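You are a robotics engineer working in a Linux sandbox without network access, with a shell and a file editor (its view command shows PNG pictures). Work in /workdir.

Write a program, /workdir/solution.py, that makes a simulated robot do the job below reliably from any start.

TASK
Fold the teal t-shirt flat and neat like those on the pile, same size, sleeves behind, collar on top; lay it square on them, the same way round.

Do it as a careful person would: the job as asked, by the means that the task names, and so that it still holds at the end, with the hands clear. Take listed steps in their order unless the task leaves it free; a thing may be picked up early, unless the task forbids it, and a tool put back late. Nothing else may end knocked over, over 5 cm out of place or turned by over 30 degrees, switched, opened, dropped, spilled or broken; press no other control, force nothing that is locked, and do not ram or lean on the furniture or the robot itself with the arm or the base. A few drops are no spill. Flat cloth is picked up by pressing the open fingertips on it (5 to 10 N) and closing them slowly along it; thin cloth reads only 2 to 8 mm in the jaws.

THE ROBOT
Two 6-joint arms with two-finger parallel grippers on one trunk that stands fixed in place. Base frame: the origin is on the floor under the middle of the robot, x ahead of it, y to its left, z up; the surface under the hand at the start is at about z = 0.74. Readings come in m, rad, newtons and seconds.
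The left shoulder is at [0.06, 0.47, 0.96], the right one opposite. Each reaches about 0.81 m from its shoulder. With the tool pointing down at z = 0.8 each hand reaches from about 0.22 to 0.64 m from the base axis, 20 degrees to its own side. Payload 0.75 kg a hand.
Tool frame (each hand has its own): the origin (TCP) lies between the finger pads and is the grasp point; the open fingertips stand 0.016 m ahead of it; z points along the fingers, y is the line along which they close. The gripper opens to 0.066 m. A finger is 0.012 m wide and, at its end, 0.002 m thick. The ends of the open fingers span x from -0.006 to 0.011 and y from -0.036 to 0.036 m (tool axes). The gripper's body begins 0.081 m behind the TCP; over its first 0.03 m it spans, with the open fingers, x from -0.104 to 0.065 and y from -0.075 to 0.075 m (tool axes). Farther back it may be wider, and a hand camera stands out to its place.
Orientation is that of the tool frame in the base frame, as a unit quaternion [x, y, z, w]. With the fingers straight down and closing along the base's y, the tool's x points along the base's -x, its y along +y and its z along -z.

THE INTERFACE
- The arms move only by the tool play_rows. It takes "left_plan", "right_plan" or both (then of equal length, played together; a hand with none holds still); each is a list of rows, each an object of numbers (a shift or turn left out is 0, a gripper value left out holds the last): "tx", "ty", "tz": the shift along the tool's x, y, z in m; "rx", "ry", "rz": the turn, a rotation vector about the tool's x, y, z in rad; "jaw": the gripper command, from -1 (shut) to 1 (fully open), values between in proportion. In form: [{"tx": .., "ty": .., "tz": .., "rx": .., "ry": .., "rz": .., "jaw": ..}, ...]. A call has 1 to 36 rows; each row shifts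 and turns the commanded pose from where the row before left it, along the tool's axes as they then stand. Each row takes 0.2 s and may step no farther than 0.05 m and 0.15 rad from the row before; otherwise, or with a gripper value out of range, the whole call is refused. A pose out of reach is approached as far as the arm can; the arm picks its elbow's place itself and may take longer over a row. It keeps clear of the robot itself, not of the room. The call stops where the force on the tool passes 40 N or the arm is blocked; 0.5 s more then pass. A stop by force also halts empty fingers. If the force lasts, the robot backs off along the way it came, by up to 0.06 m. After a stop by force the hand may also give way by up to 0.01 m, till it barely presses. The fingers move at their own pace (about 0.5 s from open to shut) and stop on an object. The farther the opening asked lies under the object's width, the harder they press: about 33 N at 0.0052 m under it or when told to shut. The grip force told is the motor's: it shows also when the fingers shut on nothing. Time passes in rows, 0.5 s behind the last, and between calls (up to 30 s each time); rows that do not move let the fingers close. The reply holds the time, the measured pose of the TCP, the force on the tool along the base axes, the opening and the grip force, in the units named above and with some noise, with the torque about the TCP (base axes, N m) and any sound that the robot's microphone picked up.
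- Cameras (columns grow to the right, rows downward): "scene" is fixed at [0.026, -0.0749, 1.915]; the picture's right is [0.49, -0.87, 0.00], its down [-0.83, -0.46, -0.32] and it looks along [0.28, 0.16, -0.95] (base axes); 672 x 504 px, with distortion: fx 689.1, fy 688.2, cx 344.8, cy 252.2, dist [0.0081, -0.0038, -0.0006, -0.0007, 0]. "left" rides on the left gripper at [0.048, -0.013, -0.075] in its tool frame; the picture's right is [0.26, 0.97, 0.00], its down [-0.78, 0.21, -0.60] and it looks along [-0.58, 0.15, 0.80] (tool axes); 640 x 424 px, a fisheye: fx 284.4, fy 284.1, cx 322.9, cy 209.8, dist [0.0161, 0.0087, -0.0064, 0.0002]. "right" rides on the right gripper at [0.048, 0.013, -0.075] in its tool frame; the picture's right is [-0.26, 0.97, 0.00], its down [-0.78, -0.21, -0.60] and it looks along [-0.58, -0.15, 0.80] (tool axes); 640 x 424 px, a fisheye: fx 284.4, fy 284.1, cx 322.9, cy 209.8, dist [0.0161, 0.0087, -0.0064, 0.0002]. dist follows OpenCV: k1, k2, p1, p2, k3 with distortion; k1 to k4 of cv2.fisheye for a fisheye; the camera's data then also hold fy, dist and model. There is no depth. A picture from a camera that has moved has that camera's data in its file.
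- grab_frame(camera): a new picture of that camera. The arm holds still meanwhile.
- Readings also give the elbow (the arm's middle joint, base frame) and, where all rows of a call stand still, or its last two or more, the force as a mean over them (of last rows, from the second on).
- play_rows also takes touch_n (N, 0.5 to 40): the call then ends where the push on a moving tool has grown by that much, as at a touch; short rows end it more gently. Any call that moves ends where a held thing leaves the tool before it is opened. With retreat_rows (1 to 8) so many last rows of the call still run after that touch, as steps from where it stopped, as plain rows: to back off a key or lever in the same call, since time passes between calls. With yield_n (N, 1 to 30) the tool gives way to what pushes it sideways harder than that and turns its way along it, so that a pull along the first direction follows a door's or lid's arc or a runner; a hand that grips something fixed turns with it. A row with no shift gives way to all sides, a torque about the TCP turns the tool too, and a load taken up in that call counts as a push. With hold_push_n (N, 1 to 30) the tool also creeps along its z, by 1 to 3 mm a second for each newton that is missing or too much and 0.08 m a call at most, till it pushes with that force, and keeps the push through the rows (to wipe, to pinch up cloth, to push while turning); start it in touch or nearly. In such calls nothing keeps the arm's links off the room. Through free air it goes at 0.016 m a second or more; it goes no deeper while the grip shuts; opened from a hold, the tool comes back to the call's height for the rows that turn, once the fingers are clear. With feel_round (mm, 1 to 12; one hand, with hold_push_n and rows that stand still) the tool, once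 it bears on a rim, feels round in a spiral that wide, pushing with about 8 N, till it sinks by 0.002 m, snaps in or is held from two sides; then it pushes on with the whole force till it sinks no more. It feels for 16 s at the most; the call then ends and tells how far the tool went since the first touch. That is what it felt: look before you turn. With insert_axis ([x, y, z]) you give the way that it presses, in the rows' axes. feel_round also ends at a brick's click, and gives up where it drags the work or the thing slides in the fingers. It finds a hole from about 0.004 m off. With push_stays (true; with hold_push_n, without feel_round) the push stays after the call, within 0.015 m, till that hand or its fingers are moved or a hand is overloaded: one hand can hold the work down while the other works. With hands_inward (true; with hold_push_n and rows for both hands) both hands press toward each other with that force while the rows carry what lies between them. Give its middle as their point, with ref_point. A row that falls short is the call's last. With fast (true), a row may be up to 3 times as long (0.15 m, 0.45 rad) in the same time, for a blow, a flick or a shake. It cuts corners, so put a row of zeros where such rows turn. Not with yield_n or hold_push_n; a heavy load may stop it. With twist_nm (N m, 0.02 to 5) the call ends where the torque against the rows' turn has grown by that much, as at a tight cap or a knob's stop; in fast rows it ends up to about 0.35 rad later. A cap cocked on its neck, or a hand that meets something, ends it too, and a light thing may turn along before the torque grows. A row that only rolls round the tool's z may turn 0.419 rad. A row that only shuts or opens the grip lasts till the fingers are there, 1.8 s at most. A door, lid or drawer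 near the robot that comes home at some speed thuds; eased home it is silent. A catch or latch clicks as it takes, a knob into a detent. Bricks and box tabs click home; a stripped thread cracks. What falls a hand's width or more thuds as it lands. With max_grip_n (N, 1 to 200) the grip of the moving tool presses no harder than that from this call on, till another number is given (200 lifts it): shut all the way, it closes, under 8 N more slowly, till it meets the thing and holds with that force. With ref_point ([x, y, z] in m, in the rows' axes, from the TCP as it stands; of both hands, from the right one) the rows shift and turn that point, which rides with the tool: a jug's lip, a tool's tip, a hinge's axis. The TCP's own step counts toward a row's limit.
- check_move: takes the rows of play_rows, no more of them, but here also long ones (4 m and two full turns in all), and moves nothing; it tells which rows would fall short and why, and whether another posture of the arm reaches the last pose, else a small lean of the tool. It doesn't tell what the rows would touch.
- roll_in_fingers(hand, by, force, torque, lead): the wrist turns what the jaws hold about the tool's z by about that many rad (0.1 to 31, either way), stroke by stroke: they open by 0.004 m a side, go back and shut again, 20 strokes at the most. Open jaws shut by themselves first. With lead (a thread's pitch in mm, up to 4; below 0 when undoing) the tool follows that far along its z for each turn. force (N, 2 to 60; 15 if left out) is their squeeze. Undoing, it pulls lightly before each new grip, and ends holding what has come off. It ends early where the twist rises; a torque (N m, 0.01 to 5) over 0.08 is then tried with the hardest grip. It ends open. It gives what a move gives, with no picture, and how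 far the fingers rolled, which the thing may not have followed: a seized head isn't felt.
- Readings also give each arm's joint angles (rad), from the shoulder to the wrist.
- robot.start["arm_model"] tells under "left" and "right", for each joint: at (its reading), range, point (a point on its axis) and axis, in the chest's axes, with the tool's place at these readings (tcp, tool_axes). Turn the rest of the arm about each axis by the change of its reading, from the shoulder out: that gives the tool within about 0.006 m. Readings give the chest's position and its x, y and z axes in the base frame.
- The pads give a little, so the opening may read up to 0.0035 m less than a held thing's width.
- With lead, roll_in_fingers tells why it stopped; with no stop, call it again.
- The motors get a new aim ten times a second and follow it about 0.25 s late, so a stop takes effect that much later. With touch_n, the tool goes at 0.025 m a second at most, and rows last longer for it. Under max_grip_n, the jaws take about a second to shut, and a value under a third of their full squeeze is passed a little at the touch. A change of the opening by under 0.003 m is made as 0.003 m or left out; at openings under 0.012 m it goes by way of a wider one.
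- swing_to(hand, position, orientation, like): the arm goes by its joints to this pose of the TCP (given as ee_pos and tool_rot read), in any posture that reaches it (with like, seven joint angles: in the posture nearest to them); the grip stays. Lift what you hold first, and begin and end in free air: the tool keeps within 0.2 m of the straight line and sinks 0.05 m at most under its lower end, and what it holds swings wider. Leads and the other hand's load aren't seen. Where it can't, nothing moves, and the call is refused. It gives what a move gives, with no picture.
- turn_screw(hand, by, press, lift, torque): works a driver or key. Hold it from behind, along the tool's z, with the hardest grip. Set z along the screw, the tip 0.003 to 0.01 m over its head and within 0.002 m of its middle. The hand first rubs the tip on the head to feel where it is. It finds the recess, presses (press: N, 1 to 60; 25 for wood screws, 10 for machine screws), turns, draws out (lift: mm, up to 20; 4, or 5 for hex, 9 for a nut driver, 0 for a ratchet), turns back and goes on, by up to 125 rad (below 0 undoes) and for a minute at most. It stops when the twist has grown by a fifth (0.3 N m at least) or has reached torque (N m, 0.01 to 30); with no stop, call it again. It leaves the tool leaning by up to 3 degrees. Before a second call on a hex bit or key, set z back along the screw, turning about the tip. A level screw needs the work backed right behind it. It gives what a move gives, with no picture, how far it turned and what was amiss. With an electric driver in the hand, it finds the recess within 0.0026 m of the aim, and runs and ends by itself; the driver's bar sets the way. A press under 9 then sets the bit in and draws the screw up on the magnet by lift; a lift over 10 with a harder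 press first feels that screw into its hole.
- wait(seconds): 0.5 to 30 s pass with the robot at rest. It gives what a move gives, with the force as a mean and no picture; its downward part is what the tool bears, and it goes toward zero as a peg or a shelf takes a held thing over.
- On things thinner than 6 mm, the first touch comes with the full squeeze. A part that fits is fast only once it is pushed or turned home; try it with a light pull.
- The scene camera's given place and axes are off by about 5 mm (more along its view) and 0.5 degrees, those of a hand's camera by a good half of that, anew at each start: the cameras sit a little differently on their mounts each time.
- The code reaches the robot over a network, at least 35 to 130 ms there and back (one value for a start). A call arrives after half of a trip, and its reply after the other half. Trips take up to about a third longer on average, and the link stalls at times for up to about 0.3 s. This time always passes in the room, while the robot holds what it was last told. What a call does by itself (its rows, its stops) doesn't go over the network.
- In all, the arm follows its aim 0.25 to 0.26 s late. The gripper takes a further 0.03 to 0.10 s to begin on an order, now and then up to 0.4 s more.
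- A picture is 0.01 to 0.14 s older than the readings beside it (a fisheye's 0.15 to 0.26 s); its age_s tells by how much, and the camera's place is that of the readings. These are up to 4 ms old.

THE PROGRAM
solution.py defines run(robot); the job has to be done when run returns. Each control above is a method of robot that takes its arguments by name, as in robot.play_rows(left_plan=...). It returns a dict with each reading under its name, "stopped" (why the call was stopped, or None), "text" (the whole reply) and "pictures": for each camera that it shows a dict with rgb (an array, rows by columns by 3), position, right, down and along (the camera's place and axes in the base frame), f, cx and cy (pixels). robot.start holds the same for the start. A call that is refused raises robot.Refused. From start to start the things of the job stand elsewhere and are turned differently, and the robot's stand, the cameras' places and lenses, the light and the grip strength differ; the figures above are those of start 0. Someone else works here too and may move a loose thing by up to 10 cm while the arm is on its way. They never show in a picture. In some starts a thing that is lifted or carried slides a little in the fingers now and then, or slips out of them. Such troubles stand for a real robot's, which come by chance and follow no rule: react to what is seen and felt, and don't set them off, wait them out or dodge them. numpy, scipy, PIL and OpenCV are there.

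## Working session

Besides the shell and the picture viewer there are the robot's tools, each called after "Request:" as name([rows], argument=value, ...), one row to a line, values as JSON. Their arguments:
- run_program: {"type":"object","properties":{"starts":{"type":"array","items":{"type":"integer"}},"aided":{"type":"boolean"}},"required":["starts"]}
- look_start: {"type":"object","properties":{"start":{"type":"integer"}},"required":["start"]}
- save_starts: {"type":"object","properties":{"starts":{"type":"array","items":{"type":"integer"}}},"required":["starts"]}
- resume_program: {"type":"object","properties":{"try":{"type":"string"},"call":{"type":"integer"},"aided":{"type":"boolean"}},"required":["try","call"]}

Start 0 reads:
clock: 0.0
left_ee_pos: [0.3986, 0.2748, 1.0512]
left_tool_rot: [0.001, 1.0, 0.004, -0.007]
left_contact_force: [0.3, -0.2, 0.2]
left_ft_torque: [-0.01, -0.02, 0.0]
left_gripper_width: 0.066
left_grip_force: 0.1
left_joint angles: [0.522, 0.115, 0.0, 1.456, 0.002, 1.587, 0.52]
left_elbow: [0.1409, 0.423, 1.2509]
right_ee_pos: [0.3507, -0.0302, 0.9951]
right_tool_rot: [-0.003, 1.0, -0.007, -0.005]
right_contact_force: [0.9, 0.1, -0.6]
right_ft_torque: [0.0, 0.02, -0.03]
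right_gripper_width: 0.066
right_grip_force: 0.1
right_joint angles: [0.986, 0.672, 0.0, 0.775, 0.002, 1.712, 0.981]
right_elbow: [0.189, -0.275, 1.1578]
chest position: [0.0002, -0.0, 0.9601]
chest axes: [[1.0, -0.0002, 0.0], [0.0002, 1.0, 0.0], [0.0, 0.0, 1.0]]
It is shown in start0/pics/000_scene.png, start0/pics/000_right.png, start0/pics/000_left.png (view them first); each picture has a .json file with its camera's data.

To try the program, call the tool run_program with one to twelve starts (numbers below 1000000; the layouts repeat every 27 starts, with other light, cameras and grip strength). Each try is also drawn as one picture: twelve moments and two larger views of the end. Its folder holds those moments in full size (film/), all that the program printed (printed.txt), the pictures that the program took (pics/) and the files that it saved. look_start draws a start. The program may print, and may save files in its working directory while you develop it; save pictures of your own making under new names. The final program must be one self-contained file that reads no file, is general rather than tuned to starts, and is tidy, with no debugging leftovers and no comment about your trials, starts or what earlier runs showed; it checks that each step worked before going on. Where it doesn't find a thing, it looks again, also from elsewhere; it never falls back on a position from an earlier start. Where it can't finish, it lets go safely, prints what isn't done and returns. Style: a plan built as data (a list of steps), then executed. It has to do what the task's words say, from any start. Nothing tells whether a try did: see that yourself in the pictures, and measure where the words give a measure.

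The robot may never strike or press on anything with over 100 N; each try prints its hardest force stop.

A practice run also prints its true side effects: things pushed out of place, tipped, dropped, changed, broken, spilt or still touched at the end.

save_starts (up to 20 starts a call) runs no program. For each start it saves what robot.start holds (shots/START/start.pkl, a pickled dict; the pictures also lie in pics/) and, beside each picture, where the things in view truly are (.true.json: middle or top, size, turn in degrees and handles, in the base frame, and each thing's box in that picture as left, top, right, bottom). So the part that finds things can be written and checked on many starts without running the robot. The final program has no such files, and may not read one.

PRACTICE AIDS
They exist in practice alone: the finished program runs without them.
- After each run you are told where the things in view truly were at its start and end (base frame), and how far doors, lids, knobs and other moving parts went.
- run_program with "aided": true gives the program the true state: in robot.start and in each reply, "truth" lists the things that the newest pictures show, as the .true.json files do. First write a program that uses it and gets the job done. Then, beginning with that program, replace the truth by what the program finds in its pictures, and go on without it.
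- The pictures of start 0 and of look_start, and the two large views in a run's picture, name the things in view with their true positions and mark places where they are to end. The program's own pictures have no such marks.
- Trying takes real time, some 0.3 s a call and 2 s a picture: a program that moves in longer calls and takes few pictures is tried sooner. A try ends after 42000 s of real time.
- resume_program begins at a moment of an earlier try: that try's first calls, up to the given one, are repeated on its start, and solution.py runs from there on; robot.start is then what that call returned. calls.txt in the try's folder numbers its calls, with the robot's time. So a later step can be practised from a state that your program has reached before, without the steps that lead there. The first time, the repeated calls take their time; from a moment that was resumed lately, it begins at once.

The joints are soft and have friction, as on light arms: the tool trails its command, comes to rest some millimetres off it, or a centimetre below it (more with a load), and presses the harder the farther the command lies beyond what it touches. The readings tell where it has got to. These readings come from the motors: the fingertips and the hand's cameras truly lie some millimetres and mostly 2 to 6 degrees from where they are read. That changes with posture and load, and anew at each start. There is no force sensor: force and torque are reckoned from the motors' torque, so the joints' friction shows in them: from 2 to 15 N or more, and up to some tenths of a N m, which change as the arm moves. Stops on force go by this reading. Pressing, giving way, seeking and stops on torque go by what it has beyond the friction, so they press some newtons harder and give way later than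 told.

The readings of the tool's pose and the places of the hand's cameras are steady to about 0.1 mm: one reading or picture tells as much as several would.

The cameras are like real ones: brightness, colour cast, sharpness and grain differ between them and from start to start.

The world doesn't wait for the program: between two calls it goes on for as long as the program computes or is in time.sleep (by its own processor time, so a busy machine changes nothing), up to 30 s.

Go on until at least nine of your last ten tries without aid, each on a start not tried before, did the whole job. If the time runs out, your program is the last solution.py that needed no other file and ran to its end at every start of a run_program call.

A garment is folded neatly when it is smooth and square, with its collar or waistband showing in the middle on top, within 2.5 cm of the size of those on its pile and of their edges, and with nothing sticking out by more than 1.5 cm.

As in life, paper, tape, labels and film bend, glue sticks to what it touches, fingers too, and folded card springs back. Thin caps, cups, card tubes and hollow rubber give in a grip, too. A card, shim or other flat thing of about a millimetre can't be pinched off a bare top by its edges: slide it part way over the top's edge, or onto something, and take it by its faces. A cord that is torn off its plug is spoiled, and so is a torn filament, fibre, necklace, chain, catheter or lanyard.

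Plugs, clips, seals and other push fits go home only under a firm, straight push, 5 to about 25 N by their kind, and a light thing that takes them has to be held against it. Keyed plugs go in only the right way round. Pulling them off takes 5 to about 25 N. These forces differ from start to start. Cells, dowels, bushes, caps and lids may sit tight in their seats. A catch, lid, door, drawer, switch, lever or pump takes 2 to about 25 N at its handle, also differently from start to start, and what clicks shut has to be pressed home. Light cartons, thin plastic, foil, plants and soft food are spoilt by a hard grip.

```bash
cd /workdir; ls -laR . | head -50; cat start0/pics/*.json; nproc; free -g; python3 -c "import cv2, scipy, numpy; print(cv2.__version__, scipy.__version__, numpy.__version__)"; pip list 2>/dev/null
```

```text
.:
total 16
drwxr-xr-x  4 agent agent 4096 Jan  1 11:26 .
drwxr-xr-x 22 root  root  4096 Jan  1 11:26 ..
drwxr-xr-x  2 agent agent 4096 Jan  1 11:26 pics
drwxr-xr-x  3 agent agent 4096 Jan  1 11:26 start0

./pics:
total 8
drwxr-xr-x 2 agent agent 4096 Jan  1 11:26 .
drwxr-xr-x 4 agent agent 4096 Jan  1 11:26 ..

./start0:
total 12
drwxr-xr-x 3 agent agent 4096 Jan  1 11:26 .
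drwxr-xr-x 4 agent agent 4096 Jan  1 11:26 ..
drwxr-xr-x 2 agent agent 4096 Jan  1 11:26 pics

./start0/pics:
total 1188
drwxr-xr-x 2 agent agent   4096 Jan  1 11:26 .
drwxr-xr-x 3 agent agent   4096 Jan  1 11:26 ..
-rw-r--r-- 1 agent agent    274 Jan  1  1970 000_left.json
-rw-r--r-- 1 agent agent 319600 Jan  1  1970 000_left.png
-rw-r--r-- 1 agent agent    275 Jan  1  1970 000_right.json
-rw-r--r-- 1 agent agent 401674 Jan  1  1970 000_right.png
-rw-r--r-- 1 agent agent    276 Jan  1  1970 000_scene.json
-rw-r--r-- 1 agent agent 465359 Jan  1  1970 000_scene.png
{"position": [0.3522, 0.2611, 1.1271], "right": [-0.2537, 0.9672, 0.0092], "down": [0.7856, 0.2005, 0.5853], "along": [0.5642, 0.1559, -0.8107], "f": 284.4, "cx": 322.9, "cy": 209.8, "fy": 284.1, "dist": [0.0161, 0.0087, -0.0064, 0.0002], "model": "fisheye", "age_s": 0.156}{"position": [0.3027, -0.0161, 1.0701], "right": [0.2504, 0.968, -0.0173], "down": [0.7835, -0.192, 0.5909], "along": [0.5686, -0.1615, -0.8066], "f": 284.4, "cx": 322.9, "cy": 209.8, "fy": 284.1, "dist": [0.0161, 0.0087, -0.0064, 0.0002], "model": "fisheye", "age_s": 0.225}{"position": [0.026, -0.0749, 1.915], "right": [0.4892, -0.8722, 0.0], "down": [-0.8256, -0.463, -0.3225], "along": [0.2813, 0.1578, -0.9466], "f": 689.1, "cx": 344.8, "cy": 252.2, "fy": 688.2, "dist": [0.0081, -0.0038, -0.0006, -0.0007, 0], "model": "radial", "age_s": 0.051}2
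               total        used        free      shared  buff/cache   available
Mem:               3           0           3           0           0           3
Swap:              0           0           0
4.12.0 1.16.1 2.3.5
```

View /workdir/start0/pics/000_scene.png

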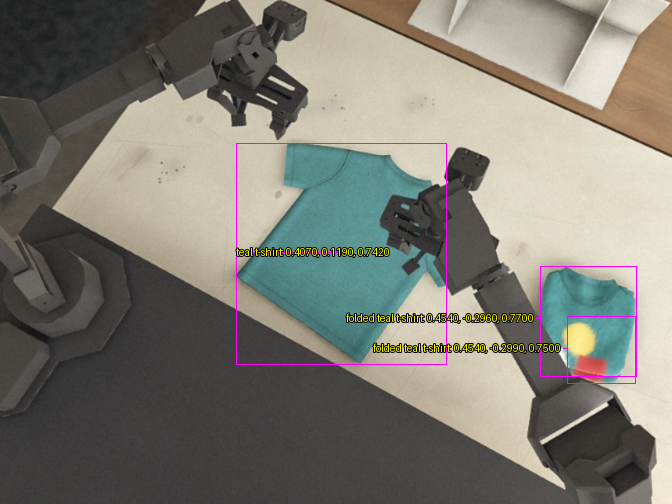

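View /workdir/start0/pics/000_right.png

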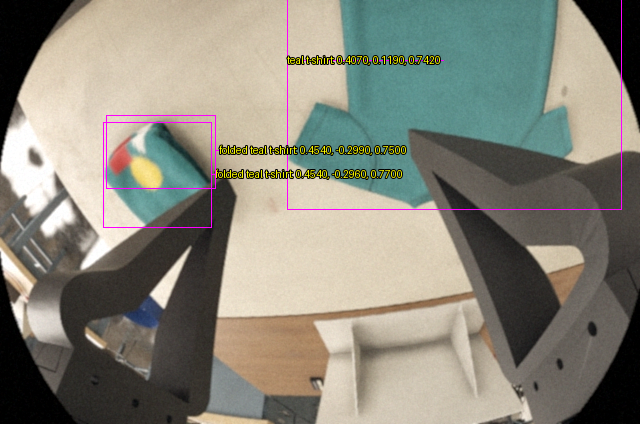

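View /workdir/start0/pics/000_left.png

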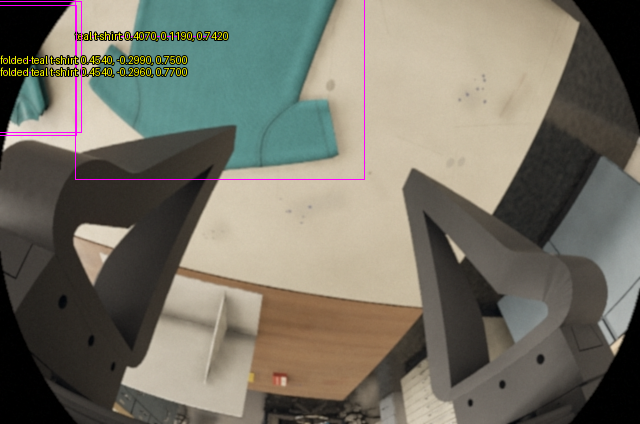

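Request:
save_starts(starts=[0,1,2,3,4,5,6,7,8,9,10,11,12,13,14,15,16,17,18,19])

```text
shots/0: start.pkl, pics/000_scene.true.json, pics/000_right.true.json, pics/000_left.true.json
shots/1: start.pkl, pics/000_scene.true.json, pics/000_right.true.json, pics/000_left.true.json
shots/2: start.pkl, pics/000_scene.true.json, pics/000_right.true.json, pics/000_left.true.json
shots/3: start.pkl, pics/000_scene.true.json, pics/000_right.true.json, pics/000_left.true.json
shots/4: start.pkl, pics/000_scene.true.json, pics/000_right.true.json, pics/000_left.true.json
shots/5: start.pkl, pics/000_scene.true.json, pics/000_right.true.json, pics/000_left.true.json
shots/6: start.pkl, pics/000_scene.true.json, pics/000_right.true.json, pics/000_left.true.json
shots/7: start.pkl, pics/000_scene.true.json, pics/000_right.true.json, pics/000_left.true.json
shots/8: start.pkl, pics/000_scene.true.json, pics/000_right.true.json, pics/000_left.true.json
shots/9: start.pkl, pics/000_scene.true.json, pics/000_right.true.json, pics/000_left.true.json
shots/10: start.pkl, pics/000_scene.true.json, pics/000_right.true.json, pics/000_left.true.json
shots/11: start.pkl, pics/000_scene.true.json, pics/000_right.true.json, pics/000_left.true.json
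shots/12: start.pkl, pics/000_scene.true.json, pics/000_right.true.json, pics/000_left.true.json
shots/13: start.pkl, pics/000_scene.true.json, pics/000_right.true.json, pics/000_left.true.json
shots/14: start.pkl, pics/000_scene.true.json, pics/000_right.true.json, pics/000_left.true.json
shots/15: start.pkl, pics/000_scene.true.json, pics/000_right.true.json, pics/000_left.true.json
shots/16: start.pkl, pics/000_scene.true.json, pics/000_right.true.json, pics/000_left.true.json
shots/17: start.pkl, pics/000_scene.true.json, pics/000_right.true.json, pics/000_left.true.json
shots/18: start.pkl, pics/000_scene.true.json, pics/000_right.true.json, pics/000_left.true.json
shots/19: start.pkl, pics/000_scene.true.json, pics/000_right.true.json, pics/000_left.true.json
```

Request:
save_starts(starts=[20,21,22,23,24,25,26])

```text
shots/20: start.pkl, pics/000_scene.true.json, pics/000_right.true.json, pics/000_left.true.json
shots/21: start.pkl, pics/000_scene.true.json, pics/000_right.true.json, pics/000_left.true.json
shots/22: start.pkl, pics/000_scene.true.json, pics/000_right.true.json, pics/000_left.true.json
shots/23: start.pkl, pics/000_scene.true.json, pics/000_right.true.json, pics/000_left.true.json
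shots/24: start.pkl, pics/000_scene.true.json, pics/000_right.true.json, pics/000_left.true.json
shots/25: start.pkl, pics/000_scene.true.json, pics/000_right.true.json, pics/000_left.true.json
shots/26: start.pkl, pics/000_scene.true.json, pics/000_right.true.json, pics/000_left.true.json
```

```bash
cd /workdir; cat shots/0/pics/000_scene.true.json; echo; python3 -c "
import pickle, json
s=pickle.load(open('shots/0/start.pkl','rb'))
for k,v in s.items():
    if k=='pictures':
        for c,p in v.items(): print(c,{a:(b if a!='rgb' else b.shape) for a,b in p.items()})
    else: print(k,v)
for i in range(27):
    t=json.load(open(f'shots/{i}/pics/000_scene.true.json'))
    print(i, t)
"
python3 -c "
import cv2, numpy as np
for j in range(3):
    ims=[cv2.imread(f'/workdir/shots/{i}/pics/000_scene.png') for i in range(9*j,9*j+9)]
    for k,im in enumerate(ims): cv2.putText(im,str(9*j+k),(10,40),0,1.2,(0,0,255),3)
    g=np.vstack([np.hstack(ims[r*3:r*3+3]) for r in range(3)])
    cv2.imwrite(f'/workdir/pics/grid{j}.png',g)
"
```

```text
{"time_s": 0.0, "things": [{"name": "teal t-shirt", "centre": [0.407, 0.119, 0.742], "corners": [[0.518, 0.316, 0.743], [0.241, 0.273, 0.745], [0.21, 0.006, 0.742], [0.47, -0.099, 0.743]], "top_z": 0.749, "own_corners": [[0.21, 0.006, 0.742], [0.241, 0.273, 0.745], [0.518, 0.316, 0.743], [0.47, -0.099, 0.743]], "lies_open": 1.0, "neck": [0.566, 0.1, 0.742], "box": [236, 143, 446, 364]}, {"name": "folded teal t-shirt", "centre": [0.454, -0.296, 0.77], "size": [0.163, 0.178, 0.02], "yaw": -77.0, "tilt": 0, "foot_top_z": [0.76, 0.78], "box": [540, 266, 636, 376]}, {"name": "folded teal t-shirt", "centre": [0.454, -0.299, 0.75], "size": [0.163, 0.178, 0.02], "yaw": -79.0, "tilt": 0, "foot_top_z": [0.738, 0.762], "box": [567, 316, 635, 383]}]}
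stopped None
text clock: 0.0
left_ee_pos: [0.3986, 0.2748, 1.0512]
left_tool_rot: [0.001, 1.0, 0.004, -0.007]
left_contact_force: [0.3, -0.2, 0.2]
left_ft_torque: [-0.01, -0.02, 0.0]
left_gripper_width: 0.066
left_grip_force: 0.1
left_joint angles: [0.522, 0.115, 0.0, 1.456, 0.002, 1.587, 0.52]
left_elbow: [0.1409, 0.423, 1.2509]
right_ee_pos: [0.3507, -0.0302, 0.9951]
right_tool_rot: [-0.003, 1.0, -0.007, -0.005]
right_contact_force: [0.9, 0.1, -0.6]
right_ft_torque: [0.0, 0.02, -0.03]
right_gripper_width: 0.066
right_grip_force: 0.1
right_joint angles: [0.986, 0.672, 0.0, 0.775, 0.002, 1.712, 0.981]
right_elbow: [0.189, -0.275, 1.1578]
chest position: [0.0002, -0.0, 0.9601]
chest axes: [[1.0, -0.0002, 0.0], [0.0002, 1.0, 0.0], [0.0, 0.0, 1.0]]
clock 0.0
left_ee_pos [0.3986, 0.2748, 1.0512]
left_tool_rot [0.001, 1.0, 0.004, -0.007]
left_contact_force [0.3, -0.2, 0.2]
left_ft_torque [-0.01, -0.02, 0.0]
left_gripper_width 0.066
left_grip_force 0.1
left_joint angles [0.522, 0.115, 0.0, 1.456, 0.002, 1.587, 0.52]
left_elbow [0.1409, 0.423, 1.2509]
right_ee_pos [0.3507, -0.0302, 0.9951]
right_tool_rot [-0.003, 1.0, -0.007, -0.005]
right_contact_force [0.9, 0.1, -0.6]
right_ft_torque [0.0, 0.02, -0.03]
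right_gripper_width 0.066
right_grip_force 0.1
right_joint angles [0.986, 0.672, 0.0, 0.775, 0.002, 1.712, 0.981]
right_elbow [0.189, -0.275, 1.1578]
chest position [0.0002, -0.0, 0.9601]
chest axes [[1.0, -0.0002, 0.0], [0.0002, 1.0, 0.0], [0.0, 0.0, 1.0]]
scene {'position': array([ 0.026 , -0.0749,  1.915 ]), 'right': array([ 0.4892, -0.8722,  0.    ]), 'down': array([-0.8256, -0.463 , -0.3225]), 'along': array([ 0.2813,  0.1578, -0.9466]), 'f': 689.1, 'cx': 344.8, 'cy': 252.2, 'fy': 688.2, 'dist': array([ 0.0081, -0.0038, -0.0006, -0.0007,  0.    ]), 'model': 'radial', 'age_s': 0.051, 'rgb': (504, 672, 3)}
right {'position': array([ 0.3027, -0.0161,  1.0701]), 'right': array([ 0.2504,  0.968 , -0.0173]), 'down': array([ 0.7835, -0.192 ,  0.5909]), 'along': array([ 0.5686, -0.1615, -0.8066]), 'f': 284.4, 'cx': 322.9, 'cy': 209.8, 'fy': 284.1, 'dist': array([ 0.0161,  0.0087, -0.0064,  0.0002]), 'model': 'fisheye', 'age_s': 0.225, 'rgb': (424, 640, 3)}
left {'position': array([0.3522, 0.2611, 1.1271]), 'right': array([-0.2537,  0.9672,  0.0092]), 'down': array([0.7856, 0.2005, 0.5853]), 'along': array([ 0.5642,  0.1559, -0.8107]), 'f': 284.4, 'cx': 322.9, 'cy': 209.8, 'fy': 284.1, 'dist': array([ 0.0161,  0.0087, -0.0064,  0.0002]), 'model': 'fisheye', 'age_s': 0.156, 'rgb': (424, 640, 3)}
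arm_model {'left': {'at': [0.52203, 0.11589, 0.0, 1.45543, 0.00209, 1.58703, 0.51924], 'range': [[-3.05433, 3.05433], [-1.81514, 1.22173], [0.0, 0.0], [0.03491, 3.10669], [-3.05433, 3.05433], [-1.8326, 2.19911], [-3.05433, 3.05433]], 'point': [[0.06, 0.47, -0.048], [0.06, 0.47, 0.0], [0.06, 0.47, 0.0], [0.1413, 0.4232, 0.2911], [0.3147, 0.3235, 0.291], [0.4014, 0.2736, 0.2909], [0.3997, 0.2743, 0.1862]], 'axis': [[0.0, 0.0, -1.0], [0.4987, 0.8668, 0.0], [0.0, 0.0, 0.0], [0.4987, 0.8668, 0.0], [-0.8668, 0.4987, 0.0005], [0.4987, 0.8668, -0.0022], [0.0156, -0.0065, 0.9999]], 'slides': [False, False, False, False, False, False, False], 'tcp': [0.3983, 0.2749, 0.0912], 'tool_axes': [[-0.9999, 0.002, 0.0148], [0.0021, 1.0, 0.0065], [-0.0148, 0.0065, -0.9999]]}, 'right': {'at': [0.98646, 0.6716, 0.0, 0.7751, 0.0014, 1.71252, 0.98018], 'range': [[-3.05433, 3.05433], [-1.81514, 1.22173], [0.0, 0.0], [0.03491, 3.10669], [-3.05433, 3.05433], [-1.8326, 2.19911], [-3.05433, 3.05433]], 'point': [[0.06, -0.47, -0.0481], [0.06, -0.47, 0.0], [0.06, -0.47, 0.0], [0.1887, -0.2754, 0.1978], [0.2982, -0.1099, 0.2225], [0.3529, -0.0271, 0.2349], [0.3518, -0.0286, 0.1302]], 'axis': [[0.0, 0.0, 1.0], [-0.8341, 0.5517, 0.0], [0.0, 0.0, 0.0], [-0.8341, 0.5517, 0.0], [0.5474, 0.8276, 0.1237], [-0.8341, 0.5515, 0.0014], [-0.0109, -0.0139, -0.9998]], 'slides': [False, False, False, False, False, False, False], 'tcp': [0.3508, -0.0299, 0.0352], 'tool_axes': [[-0.9999, -0.0055, 0.0102], [-0.0057, 0.9999, -0.0139], [-0.0101, -0.0139, -0.9999]]}}
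0 {'time_s': 0.0, 'things': [{'name': 'teal t-shirt', 'centre': [0.407, 0.119, 0.742], 'corners': [[0.518, 0.316, 0.743], [0.241, 0.273, 0.745], [0.21, 0.006, 0.742], [0.47, -0.099, 0.743]], 'top_z': 0.749, 'own_corners': [[0.21, 0.006, 0.742], [0.241, 0.273, 0.745], [0.518, 0.316, 0.743], [0.47, -0.099, 0.743]], 'lies_open': 1.0, 'neck': [0.566, 0.1, 0.742], 'box': [236, 143, 446, 364]}, {'name': 'folded teal t-shirt', 'centre': [0.454, -0.296, 0.77], 'size': [0.163, 0.178, 0.02], 'yaw': -77.0, 'tilt': 0, 'foot_top_z': [0.76, 0.78], 'box': [540, 266, 636, 376]}, {'name': 'folded teal t-shirt', 'centre': [0.454, -0.299, 0.75], 'size': [0.163, 0.178, 0.02], 'yaw': -79.0, 'tilt': 0, 'foot_top_z': [0.738, 0.762], 'box': [567, 316, 635, 383]}]}
1 {'time_s': 0.0, 'things': [{'name': 'teal t-shirt', 'centre': [0.375, 0.033, 0.742], 'corners': [[0.465, -0.175, 0.743], [0.46, 0.243, 0.743], [0.191, 0.165, 0.745], [0.194, -0.104, 0.742]], 'top_z': 0.749, 'own_corners': [[0.194, -0.104, 0.742], [0.191, 0.165, 0.745], [0.46, 0.243, 0.743], [0.465, -0.175, 0.743]], 'lies_open': 1.0, 'neck': [0.535, 0.035, 0.742], 'box': [126, 136, 441, 437]}, {'name': 'folded teal t-shirt', 'centre': [0.444, -0.388, 0.77], 'size': [0.163, 0.178, 0.02], 'yaw': -122.0, 'tilt': 0, 'foot_top_z': [0.76, 0.78], 'box': [537, 107, 674, 227]}, {'name': 'folded teal t-shirt', 'centre': [0.436, -0.393, 0.75], 'size': [0.163, 0.178, 0.02], 'yaw': -124.0, 'tilt': 0, 'foot_top_z': [0.738, 0.762], 'box': [535, 153, 671, 238]}]}
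2 {'time_s': 0.0, 'things': [{'name': 'teal t-shirt', 'centre': [0.466, 0.088, 0.742], 'corners': [[0.603, -0.093, 0.743], [0.5, 0.312, 0.743], [0.257, 0.174, 0.745], [0.323, -0.087, 0.742]], 'top_z': 0.749, 'own_corners': [[0.323, -0.087, 0.742], [0.257, 0.174, 0.745], [0.5, 0.312, 0.743], [0.603, -0.093, 0.743]], 'lies_open': 1.0, 'neck': [0.622, 0.127, 0.742], 'box': [160, 121, 460, 393]}, {'name': 'folded teal t-shirt', 'centre': [0.537, -0.288, 0.77], 'size': [0.163, 0.178, 0.02], 'yaw': -111.0, 'tilt': 0, 'foot_top_z': [0.76, 0.78], 'box': [543, 194, 663, 283]}, {'name': 'folded teal t-shirt', 'centre': [0.53, -0.3, 0.75], 'size': [0.163, 0.178, 0.02], 'yaw': -113.0, 'tilt': 0, 'foot_top_z': [0.738, 0.762], 'box': [540, 229, 664, 294]}]}
3 {'time_s': 0.0, 'things': [{'name': 'teal t-shirt', 'centre': [0.43, 0.125, 0.742], 'corners': [[0.527, 0.329, 0.743], [0.254, 0.268, 0.745], [0.241, -0.001, 0.742], [0.507, -0.088, 0.743]], 'top_z': 0.749, 'own_corners': [[0.241, -0.001, 0.742], [0.254, 0.268, 0.745], [0.527, 0.329, 0.743], [0.507, -0.088, 0.743]], 'lies_open': 1.0, 'neck': [0.59, 0.117, 0.742], 'box': [176, 80, 500, 360]}, {'name': 'folded teal t-shirt', 'centre': [0.387, -0.222, 0.77], 'size': [0.163, 0.178, 0.02], 'yaw': -92.0, 'tilt': 0, 'foot_top_z': [0.76, 0.78], 'box': [549, 261, 673, 327]}, {'name': 'folded teal t-shirt', 'centre': [0.384, -0.233, 0.75], 'size': [0.163, 0.178, 0.02], 'yaw': -95.0, 'tilt': 0, 'foot_top_z': [0.738, 0.762], 'box': [546, 280, 667, 337]}]}
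4 {'time_s': 0.0, 'things': [{'name': 'teal t-shirt', 'centre': [0.436, 0.083, 0.742], 'corners': [[0.56, 0.273, 0.743], [0.281, 0.249, 0.745], [0.232, -0.016, 0.742], [0.484, -0.138, 0.743]], 'top_z': 0.749, 'own_corners': [[0.232, -0.016, 0.742], [0.281, 0.249, 0.745], [0.56, 0.273, 0.743], [0.484, -0.138, 0.743]], 'lies_open': 1.0, 'neck': [0.594, 0.054, 0.742], 'box': [253, 118, 584, 445]}, {'name': 'folded teal t-shirt', 'centre': [0.383, -0.227, 0.77], 'size': [0.163, 0.178, 0.02], 'yaw': -98.0, 'tilt': 0, 'foot_top_z': [0.76, 0.78], 'box': [552, 423, 665, 513]}, {'name': 'folded teal t-shirt', 'centre': [0.378, -0.242, 0.75], 'size': [0.163, 0.178, 0.02], 'yaw': -100.0, 'tilt': 0, 'foot_top_z': [0.738, 0.762]}]}
5 {'time_s': 0.0, 'things': [{'name': 'teal t-shirt', 'centre': [0.454, 0.048, 0.742], 'corners': [[0.594, 0.227, 0.743], [0.314, 0.225, 0.745], [0.243, -0.034, 0.742], [0.484, -0.177, 0.743]], 'top_z': 0.749, 'own_corners': [[0.243, -0.034, 0.742], [0.314, 0.225, 0.745], [0.594, 0.227, 0.743], [0.484, -0.177, 0.743]], 'lies_open': 1.0, 'neck': [0.61, 0.006, 0.742], 'box': [246, 11, 594, 354]}, {'name': 'folded teal t-shirt', 'centre': [0.369, -0.343, 0.77], 'size': [0.163, 0.178, 0.02], 'yaw': -68.0, 'tilt': 0, 'foot_top_z': [0.76, 0.78], 'box': [603, 338, 692, 504]}, {'name': 'folded teal t-shirt', 'centre': [0.369, -0.346, 0.75], 'size': [0.163, 0.178, 0.02], 'yaw': -71.0, 'tilt': 0, 'foot_top_z': [0.738, 0.762], 'box': [601, 401, 692, 508]}]}
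6 {'time_s': 0.0, 'things': [{'name': 'teal t-shirt', 'centre': [0.467, 0.061, 0.742], 'corners': [[0.56, -0.146, 0.743], [0.549, 0.272, 0.743], [0.281, 0.19, 0.745], [0.288, -0.079, 0.742]], 'top_z': 0.749, 'own_corners': [[0.288, -0.079, 0.742], [0.281, 0.19, 0.745], [0.549, 0.272, 0.743], [0.56, -0.146, 0.743]], 'lies_open': 1.0, 'neck': [0.627, 0.065, 0.742], 'box': [252, 72, 602, 392]}, {'name': 'folded teal t-shirt', 'centre': [0.392, -0.375, 0.77], 'size': [0.163, 0.178, 0.02], 'yaw': -59.0, 'tilt': 0, 'foot_top_z': [0.76, 0.78]}, {'name': 'folded teal t-shirt', 'centre': [0.393, -0.382, 0.75], 'size': [0.163, 0.178, 0.02], 'yaw': -62.0, 'tilt': 0, 'foot_top_z': [0.738, 0.762]}]}
7 {'time_s': 0.0, 'things': [{'name': 'teal t-shirt', 'centre': [0.436, -0.134, 0.742], 'corners': [[0.553, 0.061, 0.743], [0.276, 0.025, 0.745], [0.237, -0.241, 0.742], [0.493, -0.353, 0.743]], 'top_z': 0.749, 'own_corners': [[0.237, -0.241, 0.742], [0.276, 0.025, 0.745], [0.553, 0.061, 0.743], [0.493, -0.353, 0.743]], 'lies_open': 1.0, 'neck': [0.596, -0.157, 0.742], 'box': [235, 169, 442, 362]}, {'name': 'folded teal t-shirt', 'centre': [0.403, -0.478, 0.77], 'size': [0.163, 0.178, 0.02], 'yaw': -57.0, 'tilt': 0, 'foot_top_z': [0.76, 0.78], 'box': [466, 162, 577, 257]}, {'name': 'folded teal t-shirt', 'centre': [0.404, -0.487, 0.75], 'size': [0.163, 0.178, 0.02], 'yaw': -60.0, 'tilt': 0, 'foot_top_z': [0.738, 0.762], 'box': [470, 209, 578, 261]}]}
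8 {'time_s': 0.0, 'things': [{'name': 'teal t-shirt', 'centre': [0.388, 0.059, 0.742], 'corners': [[0.483, 0.265, 0.743], [0.211, 0.2, 0.745], [0.201, -0.069, 0.742], [0.468, -0.153, 0.743]], 'top_z': 0.749, 'own_corners': [[0.201, -0.069, 0.742], [0.211, 0.2, 0.745], [0.483, 0.265, 0.743], [0.468, -0.153, 0.743]], 'lies_open': 1.0, 'neck': [0.548, 0.053, 0.742], 'box': [175, 142, 503, 434]}, {'name': 'folded teal t-shirt', 'centre': [0.386, -0.332, 0.77], 'size': [0.163, 0.178, 0.02], 'yaw': -106.0, 'tilt': 0, 'foot_top_z': [0.76, 0.78], 'box': [576, 243, 692, 394]}, {'name': 'folded teal t-shirt', 'centre': [0.381, -0.347, 0.75], 'size': [0.163, 0.178, 0.02], 'yaw': -109.0, 'tilt': 0, 'foot_top_z': [0.738, 0.762], 'box': [572, 305, 690, 405]}]}
9 {'time_s': 0.0, 'things': [{'name': 'teal t-shirt', 'centre': [0.489, 0.145, 0.742], 'corners': [[0.589, -0.058, 0.743], [0.564, 0.359, 0.743], [0.299, 0.269, 0.745], [0.315, 0.0, 0.742]], 'top_z': 0.749, 'own_corners': [[0.315, 0.0, 0.742], [0.299, 0.269, 0.745], [0.564, 0.359, 0.743], [0.589, -0.058, 0.743]], 'lies_open': 1.0, 'neck': [0.649, 0.155, 0.742], 'box': [173, 237, 530, 513]}]}
10 {'time_s': 0.0, 'things': [{'name': 'teal t-shirt', 'centre': [0.436, -0.061, 0.742], 'corners': [[0.587, 0.108, 0.743], [0.308, 0.125, 0.745], [0.22, -0.129, 0.742], [0.451, -0.288, 0.743]], 'top_z': 0.749, 'own_corners': [[0.22, -0.129, 0.742], [0.308, 0.125, 0.745], [0.587, 0.108, 0.743], [0.451, -0.288, 0.743]], 'lies_open': 1.0, 'neck': [0.588, -0.114, 0.742], 'box': [156, 75, 495, 376]}, {'name': 'folded teal t-shirt', 'centre': [0.412, -0.413, 0.77], 'size': [0.163, 0.178, 0.02], 'yaw': -101.0, 'tilt': 0, 'foot_top_z': [0.76, 0.78], 'box': [524, 201, 659, 345]}, {'name': 'folded teal t-shirt', 'centre': [0.406, -0.428, 0.75], 'size':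 [0.163, 0.178, 0.02], 'yaw': -104.0, 'tilt': 0, 'foot_top_z': [0.738, 0.762], 'box': [521, 270, 659, 354]}]}
11 {'time_s': 0.0, 'things': [{'name': 'teal t-shirt', 'centre': [0.49, -0.061, 0.742], 'corners': [[0.584, 0.145, 0.743], [0.312, 0.079, 0.745], [0.304, -0.19, 0.742], [0.571, -0.273, 0.743]], 'top_z': 0.749, 'own_corners': [[0.304, -0.19, 0.742], [0.312, 0.079, 0.745], [0.584, 0.145, 0.743], [0.571, -0.273, 0.743]], 'lies_open': 1.0, 'neck': [0.65, -0.066, 0.742], 'box': [189, 276, 570, 513]}, {'name': 'folded teal t-shirt', 'centre': [0.376, -0.403, 0.77], 'size': [0.163, 0.178, 0.02], 'yaw': -88.0, 'tilt': 0, 'foot_top_z': [0.76, 0.78], 'box': [-3, 299, 128, 460]}, {'name': 'folded teal t-shirt', 'centre': [0.374, -0.411, 0.75], 'size': [0.163, 0.178, 0.02], 'yaw': -90.0, 'tilt': 0, 'foot_top_z': [0.738, 0.762]}]}
12 {'time_s': 0.0, 'things': [{'name': 'teal t-shirt', 'centre': [0.427, 0.051, 0.742], 'corners': [[0.54, -0.145, 0.743], [0.487, 0.27, 0.743], [0.229, 0.162, 0.745], [0.263, -0.105, 0.742]], 'top_z': 0.749, 'own_corners': [[0.263, -0.105, 0.742], [0.229, 0.162, 0.745], [0.487, 0.27, 0.743], [0.54, -0.145, 0.743]], 'lies_open': 1.0, 'neck': [0.586, 0.071, 0.742], 'box': [251, 135, 577, 387]}, {'name': 'folded teal t-shirt', 'centre': [0.509, -0.287, 0.77], 'size': [0.163, 0.178, 0.02], 'yaw': -121.0, 'tilt': 0, 'foot_top_z': [0.76, 0.78], 'box': [623, 151, 692, 282]}, {'name': 'folded teal t-shirt', 'centre': [0.501, -0.292, 0.75], 'size': [0.163, 0.178, 0.02], 'yaw': -124.0, 'tilt': 0, 'foot_top_z': [0.738, 0.762], 'box': [611, 239, 692, 298]}]}
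13 {'time_s': 0.0, 'things': [{'name': 'teal t-shirt', 'centre': [0.446, -0.059, 0.742], 'corners': [[0.558, -0.255, 0.743], [0.507, 0.16, 0.743], [0.248, 0.052, 0.745], [0.281, -0.215, 0.742]], 'top_z': 0.749, 'own_corners': [[0.281, -0.215, 0.742], [0.248, 0.052, 0.745], [0.507, 0.16, 0.743], [0.558, -0.255, 0.743]], 'lies_open': 1.0, 'neck': [0.605, -0.039, 0.742], 'box': [48, 125, 384, 455]}, {'name': 'folded teal t-shirt', 'centre': [0.508, -0.481, 0.77], 'size': [0.163, 0.178, 0.02], 'yaw': -85.0, 'tilt': 0, 'foot_top_z': [0.76, 0.78], 'box': [381, -6, 463, 101]}, {'name': 'folded teal t-shirt', 'centre': [0.508, -0.488, 0.75], 'size': [0.163, 0.178, 0.02], 'yaw': -88.0, 'tilt': 0, 'foot_top_z': [0.738, 0.762], 'box': [399, 81, 515, 115]}]}
14 {'time_s': 0.0, 'things': [{'name': 'teal t-shirt', 'centre': [0.497, 0.073, 0.742], 'corners': [[0.609, -0.124, 0.743], [0.559, 0.292, 0.743], [0.3, 0.185, 0.745], [0.332, -0.082, 0.742]], 'top_z': 0.749, 'own_corners': [[0.332, -0.082, 0.742], [0.3, 0.185, 0.745], [0.559, 0.292, 0.743], [0.609, -0.124, 0.743]], 'lies_open': 1.0, 'neck': [0.656, 0.093, 0.742], 'box': [162, 123, 456, 411]}, {'name': 'folded teal t-shirt', 'centre': [0.507, -0.236, 0.77], 'size': [0.163, 0.178, 0.02], 'yaw': -67.0, 'tilt': 0, 'foot_top_z': [0.76, 0.78], 'box': [437, 90, 551, 207]}, {'name': 'folded teal t-shirt', 'centre': [0.507, -0.239, 0.75], 'size': [0.163, 0.178, 0.02], 'yaw': -70.0, 'tilt': 0, 'foot_top_z': [0.738, 0.762], 'box': [442, 160, 545, 227]}]}
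15 {'time_s': 0.0, 'things': [{'name': 'teal t-shirt', 'centre': [0.522, 0.103, 0.742], 'corners': [[0.666, 0.278, 0.743], [0.386, 0.284, 0.745], [0.31, 0.025, 0.742], [0.547, -0.123, 0.743]], 'top_z': 0.749, 'own_corners': [[0.31, 0.025, 0.742], [0.386, 0.284, 0.745], [0.666, 0.278, 0.743], [0.547, -0.123, 0.743]], 'lies_open': 1.0, 'neck': [0.677, 0.057, 0.742], 'box': [186, 129, 451, 385]}, {'name': 'folded teal t-shirt', 'centre': [0.449, -0.253, 0.77], 'size': [0.163, 0.178, 0.02], 'yaw': -98.0, 'tilt': 0, 'foot_top_z': [0.76, 0.78], 'box': [506, 140, 650, 256]}, {'name': 'folded teal t-shirt', 'centre': [0.444, -0.268, 0.75], 'size': [0.163, 0.178, 0.02], 'yaw': -101.0, 'tilt': 0, 'foot_top_z': [0.738, 0.762], 'box': [512, 189, 649, 265]}]}
16 {'time_s': 0.0, 'things': [{'name': 'teal t-shirt', 'centre': [0.444, 0.004, 0.742], 'corners': [[0.546, 0.206, 0.743], [0.272, 0.151, 0.745], [0.252, -0.118, 0.742], [0.516, -0.211, 0.743]], 'top_z': 0.749, 'own_corners': [[0.252, -0.118, 0.742], [0.272, 0.151, 0.745], [0.546, 0.206, 0.743], [0.516, -0.211, 0.743]], 'lies_open': 1.0, 'neck': [0.604, -0.008, 0.742], 'box': [158, 123, 488, 435]}, {'name': 'folded teal t-shirt', 'centre': [0.426, -0.334, 0.77], 'size': [0.163, 0.178, 0.02], 'yaw': -64.0, 'tilt': 0, 'foot_top_z': [0.76, 0.78], 'box': [453, 63, 584, 164]}, {'name': 'folded teal t-shirt', 'centre': [0.427, -0.338, 0.75], 'size': [0.163, 0.178, 0.02], 'yaw': -66.0, 'tilt': 0, 'foot_top_z': [0.738, 0.762], 'box': [451, 93, 584, 171]}]}
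17 {'time_s': 0.0, 'things': [{'name': 'teal t-shirt', 'centre': [0.403, 0.013, 0.742], 'corners': [[0.522, -0.18, 0.743], [0.457, 0.234, 0.743], [0.202, 0.118, 0.745], [0.243, -0.148, 0.742]], 'top_z': 0.749, 'own_corners': [[0.243, -0.148, 0.742], [0.202, 0.118, 0.745], [0.457, 0.234, 0.743], [0.522, -0.18, 0.743]], 'lies_open': 1.0, 'neck': [0.561, 0.038, 0.742], 'box': [152, 120, 471, 402]}, {'name': 'folded teal t-shirt', 'centre': [0.451, -0.363, 0.77], 'size': [0.163, 0.178, 0.02], 'yaw': -101.0, 'tilt': 0, 'foot_top_z': [0.76, 0.78], 'box': [554, 137, 678, 252]}, {'name': 'folded teal t-shirt', 'centre': [0.446, -0.378, 0.75], 'size': [0.163, 0.178, 0.02], 'yaw': -103.0, 'tilt': 0, 'foot_top_z': [0.738, 0.762], 'box': [554, 190, 670, 263]}]}
18 {'time_s': 0.0, 'things': [{'name': 'teal t-shirt', 'centre': [0.399, 0.023, 0.742], 'corners': [[0.511, -0.174, 0.743], [0.46, 0.242, 0.743], [0.202, 0.135, 0.745], [0.234, -0.133, 0.742]], 'top_z': 0.749, 'own_corners': [[0.234, -0.133, 0.742], [0.202, 0.135, 0.745], [0.46, 0.242, 0.743], [0.511, -0.174, 0.743]], 'lies_open': 1.0, 'neck': [0.558, 0.043, 0.742], 'box': [109, 273, 471, 513]}, {'name': 'folded teal t-shirt', 'centre': [0.328, -0.321, 0.77], 'size': [0.163, 0.178, 0.02], 'yaw': -83.0, 'tilt': 0, 'foot_top_z': [0.76, 0.78], 'box': [-3, 207, 148, 353]}, {'name': 'folded teal t-shirt', 'centre': [0.328, -0.326, 0.75], 'size': [0.163, 0.178, 0.02], 'yaw': -86.0, 'tilt': 0, 'foot_top_z': [0.738, 0.762], 'box': [79, 236, 151, 352]}]}
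19 {'time_s': 0.0, 'things': [{'name': 'teal t-shirt', 'centre': [0.426, 0.073, 0.742], 'corners': [[0.519, 0.28, 0.743], [0.247, 0.212, 0.745], [0.24, -0.057, 0.742], [0.508, -0.138, 0.743]], 'top_z': 0.749, 'own_corners': [[0.24, -0.057, 0.742], [0.247, 0.212, 0.745], [0.519, 0.28, 0.743], [0.508, -0.138, 0.743]], 'lies_open': 1.0, 'neck': [0.586, 0.069, 0.742], 'box': [265, 188, 612, 513]}, {'name': 'folded teal t-shirt', 'centre': [0.351, -0.272, 0.77], 'size': [0.163, 0.178, 0.02], 'yaw': -86.0, 'tilt': 0, 'foot_top_z': [0.76, 0.78], 'box': [63, 451, 240, 513]}, {'name': 'folded teal t-shirt', 'centre': [0.35, -0.279, 0.75], 'size': [0.163, 0.178, 0.02], 'yaw': -88.0, 'tilt': 0, 'foot_top_z': [0.738, 0.762]}]}
20 {'time_s': 0.0, 'things': [{'name': 'teal t-shirt', 'centre': [0.442, 0.04, 0.742], 'corners': [[0.586, -0.136, 0.743], [0.467, 0.265, 0.743], [0.23, 0.117, 0.745], [0.306, -0.141, 0.742]], 'top_z': 0.749, 'own_corners': [[0.306, -0.141, 0.742], [0.23, 0.117, 0.745], [0.467, 0.265, 0.743], [0.586, -0.136, 0.743]], 'lies_open': 1.0, 'neck': [0.597, 0.086, 0.742], 'box': [289, 45, 637, 363]}, {'name': 'folded teal t-shirt', 'centre': [0.366, -0.314, 0.77], 'size': [0.163, 0.178, 0.02], 'yaw': -88.0, 'tilt': 0, 'foot_top_z': [0.76, 0.78], 'box': [559, 340, 692, 513]}, {'name': 'folded teal t-shirt', 'centre': [0.363, -0.323, 0.75], 'size': [0.163, 0.178, 0.02], 'yaw': -91.0, 'tilt': 0, 'foot_top_z': [0.738, 0.762], 'box': [554, 379, 633, 513]}]}
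21 {'time_s': 0.0, 'things': [{'name': 'teal t-shirt', 'centre': [0.453, 0.015, 0.742], 'corners': [[0.55, -0.19, 0.743], [0.53, 0.228, 0.743], [0.264, 0.141, 0.745], [0.277, -0.128, 0.742]], 'top_z': 0.749, 'own_corners': [[0.277, -0.128, 0.742], [0.264, 0.141, 0.745], [0.53, 0.228, 0.743], [0.55, -0.19, 0.743]], 'lies_open': 1.0, 'neck': [0.613, 0.023, 0.742], 'box': [163, 61, 443, 333]}, {'name': 'folded teal t-shirt', 'centre': [0.457, -0.418, 0.77], 'size': [0.163, 0.178, 0.02], 'yaw': -117.0, 'tilt': 0, 'foot_top_z': [0.76, 0.78], 'box': [556, 89, 692, 229]}, {'name': 'folded teal t-shirt', 'centre': [0.45, -0.426, 0.75], 'size': [0.163, 0.178, 0.02], 'yaw': -119.0, 'tilt': 0, 'foot_top_z': [0.738, 0.762], 'box': [554, 156, 692, 240]}]}
22 {'time_s': 0.0, 'things': [{'name': 'teal t-shirt', 'centre': [0.417, -0.041, 0.742], 'corners': [[0.511, -0.247, 0.743], [0.498, 0.171, 0.743], [0.23, 0.088, 0.745], [0.239, -0.181, 0.742]], 'top_z': 0.749, 'own_corners': [[0.239, -0.181, 0.742], [0.23, 0.088, 0.745], [0.498, 0.171, 0.743], [0.511, -0.247, 0.743]], 'lies_open': 1.0, 'neck': [0.577, -0.036, 0.742], 'box': [286, 109, 633, 428]}, {'name': 'folded teal t-shirt', 'centre': [0.404, -0.407, 0.77], 'size': [0.163, 0.178, 0.02], 'yaw': -50.0, 'tilt': 0, 'foot_top_z': [0.76, 0.78], 'box': [648, 342, 692, 490]}, {'name': 'folded teal t-shirt', 'centre': [0.405, -0.417, 0.75], 'size': [0.163, 0.178, 0.02], 'yaw': -53.0, 'tilt': 0, 'foot_top_z': [0.738, 0.762], 'box': [649, 378, 692, 491]}]}
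23 {'time_s': 0.0, 'things': [{'name': 'teal t-shirt', 'centre': [0.415, -0.08, 0.742], 'corners': [[0.499, -0.291, 0.743], [0.506, 0.128, 0.743], [0.235, 0.057, 0.745], [0.23, -0.212, 0.742]], 'top_z': 0.749, 'own_corners': [[0.23, -0.212, 0.742], [0.235, 0.057, 0.745], [0.506, 0.128, 0.743], [0.499, -0.291, 0.743]], 'lies_open': 1.0, 'neck': [0.575, -0.083, 0.742], 'box': [198, 81, 533, 359]}, {'name': 'folded teal t-shirt', 'centre': [0.351, -0.44, 0.77], 'size': [0.163, 0.178, 0.02], 'yaw': -73.0, 'tilt': 0, 'foot_top_z': [0.76, 0.78], 'box': [584, 188, 692, 339]}, {'name': 'folded teal t-shirt', 'centre': [0.351, -0.444, 0.75], 'size': [0.163, 0.178, 0.02], 'yaw': -75.0, 'tilt': 0, 'foot_top_z': [0.738, 0.762], 'box': [588, 244, 692, 342]}]}
24 {'time_s': 0.0, 'things': [{'name': 'teal t-shirt', 'centre': [0.524, 0.125, 0.742], 'corners': [[0.673, 0.296, 0.743], [0.394, 0.31, 0.745], [0.309, 0.054, 0.742], [0.542, -0.101, 0.743]], 'top_z': 0.749, 'own_corners': [[0.309, 0.054, 0.742], [0.394, 0.31, 0.745], [0.673, 0.296, 0.743], [0.542, -0.101, 0.743]], 'lies_open': 1.0, 'neck': [0.677, 0.074, 0.742], 'box': [270, -1, 568, 318]}, {'name': 'folded teal t-shirt', 'centre': [0.421, -0.265, 0.77], 'size': [0.163, 0.178, 0.02], 'yaw': -81.0, 'tilt': 0, 'foot_top_z': [0.76, 0.78], 'box': [557, 373, 679, 513]}, {'name': 'folded teal t-shirt', 'centre': [0.421, -0.269, 0.75], 'size': [0.163, 0.178, 0.02], 'yaw': -84.0, 'tilt': 0, 'foot_top_z': [0.738, 0.762]}]}
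25 {'time_s': 0.0, 'things': [{'name': 'teal t-shirt', 'centre': [0.39, 0.072, 0.742], 'corners': [[0.49, 0.275, 0.743], [0.216, 0.217, 0.745], [0.2, -0.052, 0.742], [0.465, -0.142, 0.743]], 'top_z': 0.749, 'own_corners': [[0.2, -0.052, 0.742], [0.216, 0.217, 0.745], [0.49, 0.275, 0.743], [0.465, -0.142, 0.743]], 'lies_open': 1.0, 'neck': [0.55, 0.062, 0.742], 'box': [205, 71, 553, 383]}, {'name': 'folded teal t-shirt', 'centre': [0.432, -0.287, 0.77], 'size': [0.163, 0.178, 0.02], 'yaw': -70.0, 'tilt': 0, 'foot_top_z': [0.76, 0.78], 'box': [595, 202, 692, 347]}, {'name': 'folded teal t-shirt', 'centre': [0.432, -0.29, 0.75], 'size': [0.163, 0.178, 0.02], 'yaw': -73.0, 'tilt': 0, 'foot_top_z': [0.738, 0.762], 'box': [597, 262, 692, 354]}]}
26 {'time_s': 0.0, 'things': [{'name': 'teal t-shirt', 'centre': [0.376, -0.117, 0.742], 'corners': [[0.484, -0.316, 0.743], [0.442, 0.1, 0.743], [0.181, -0.001, 0.745], [0.208, -0.269, 0.742]], 'top_z': 0.749, 'own_corners': [[0.208, -0.269, 0.742], [0.181, -0.001, 0.745], [0.442, 0.1, 0.743], [0.484, -0.316, 0.743]], 'lies_open': 1.0, 'neck': [0.536, -0.101, 0.742], 'box': [126, 120, 467, 440]}, {'name': 'folded teal t-shirt', 'centre': [0.34, -0.521, 0.77], 'size': [0.163, 0.178, 0.02], 'yaw': -100.0, 'tilt': 0, 'foot_top_z': [0.76, 0.78], 'box': [460, 34, 607, 158]}, {'name': 'folded teal t-shirt', 'centre': [0.335, -0.536, 0.75], 'size': [0.163, 0.178, 0.02], 'yaw': -103.0, 'tilt': 0, 'foot_top_z': [0.738, 0.762], 'box': [465, 94, 607, 166]}]}
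```

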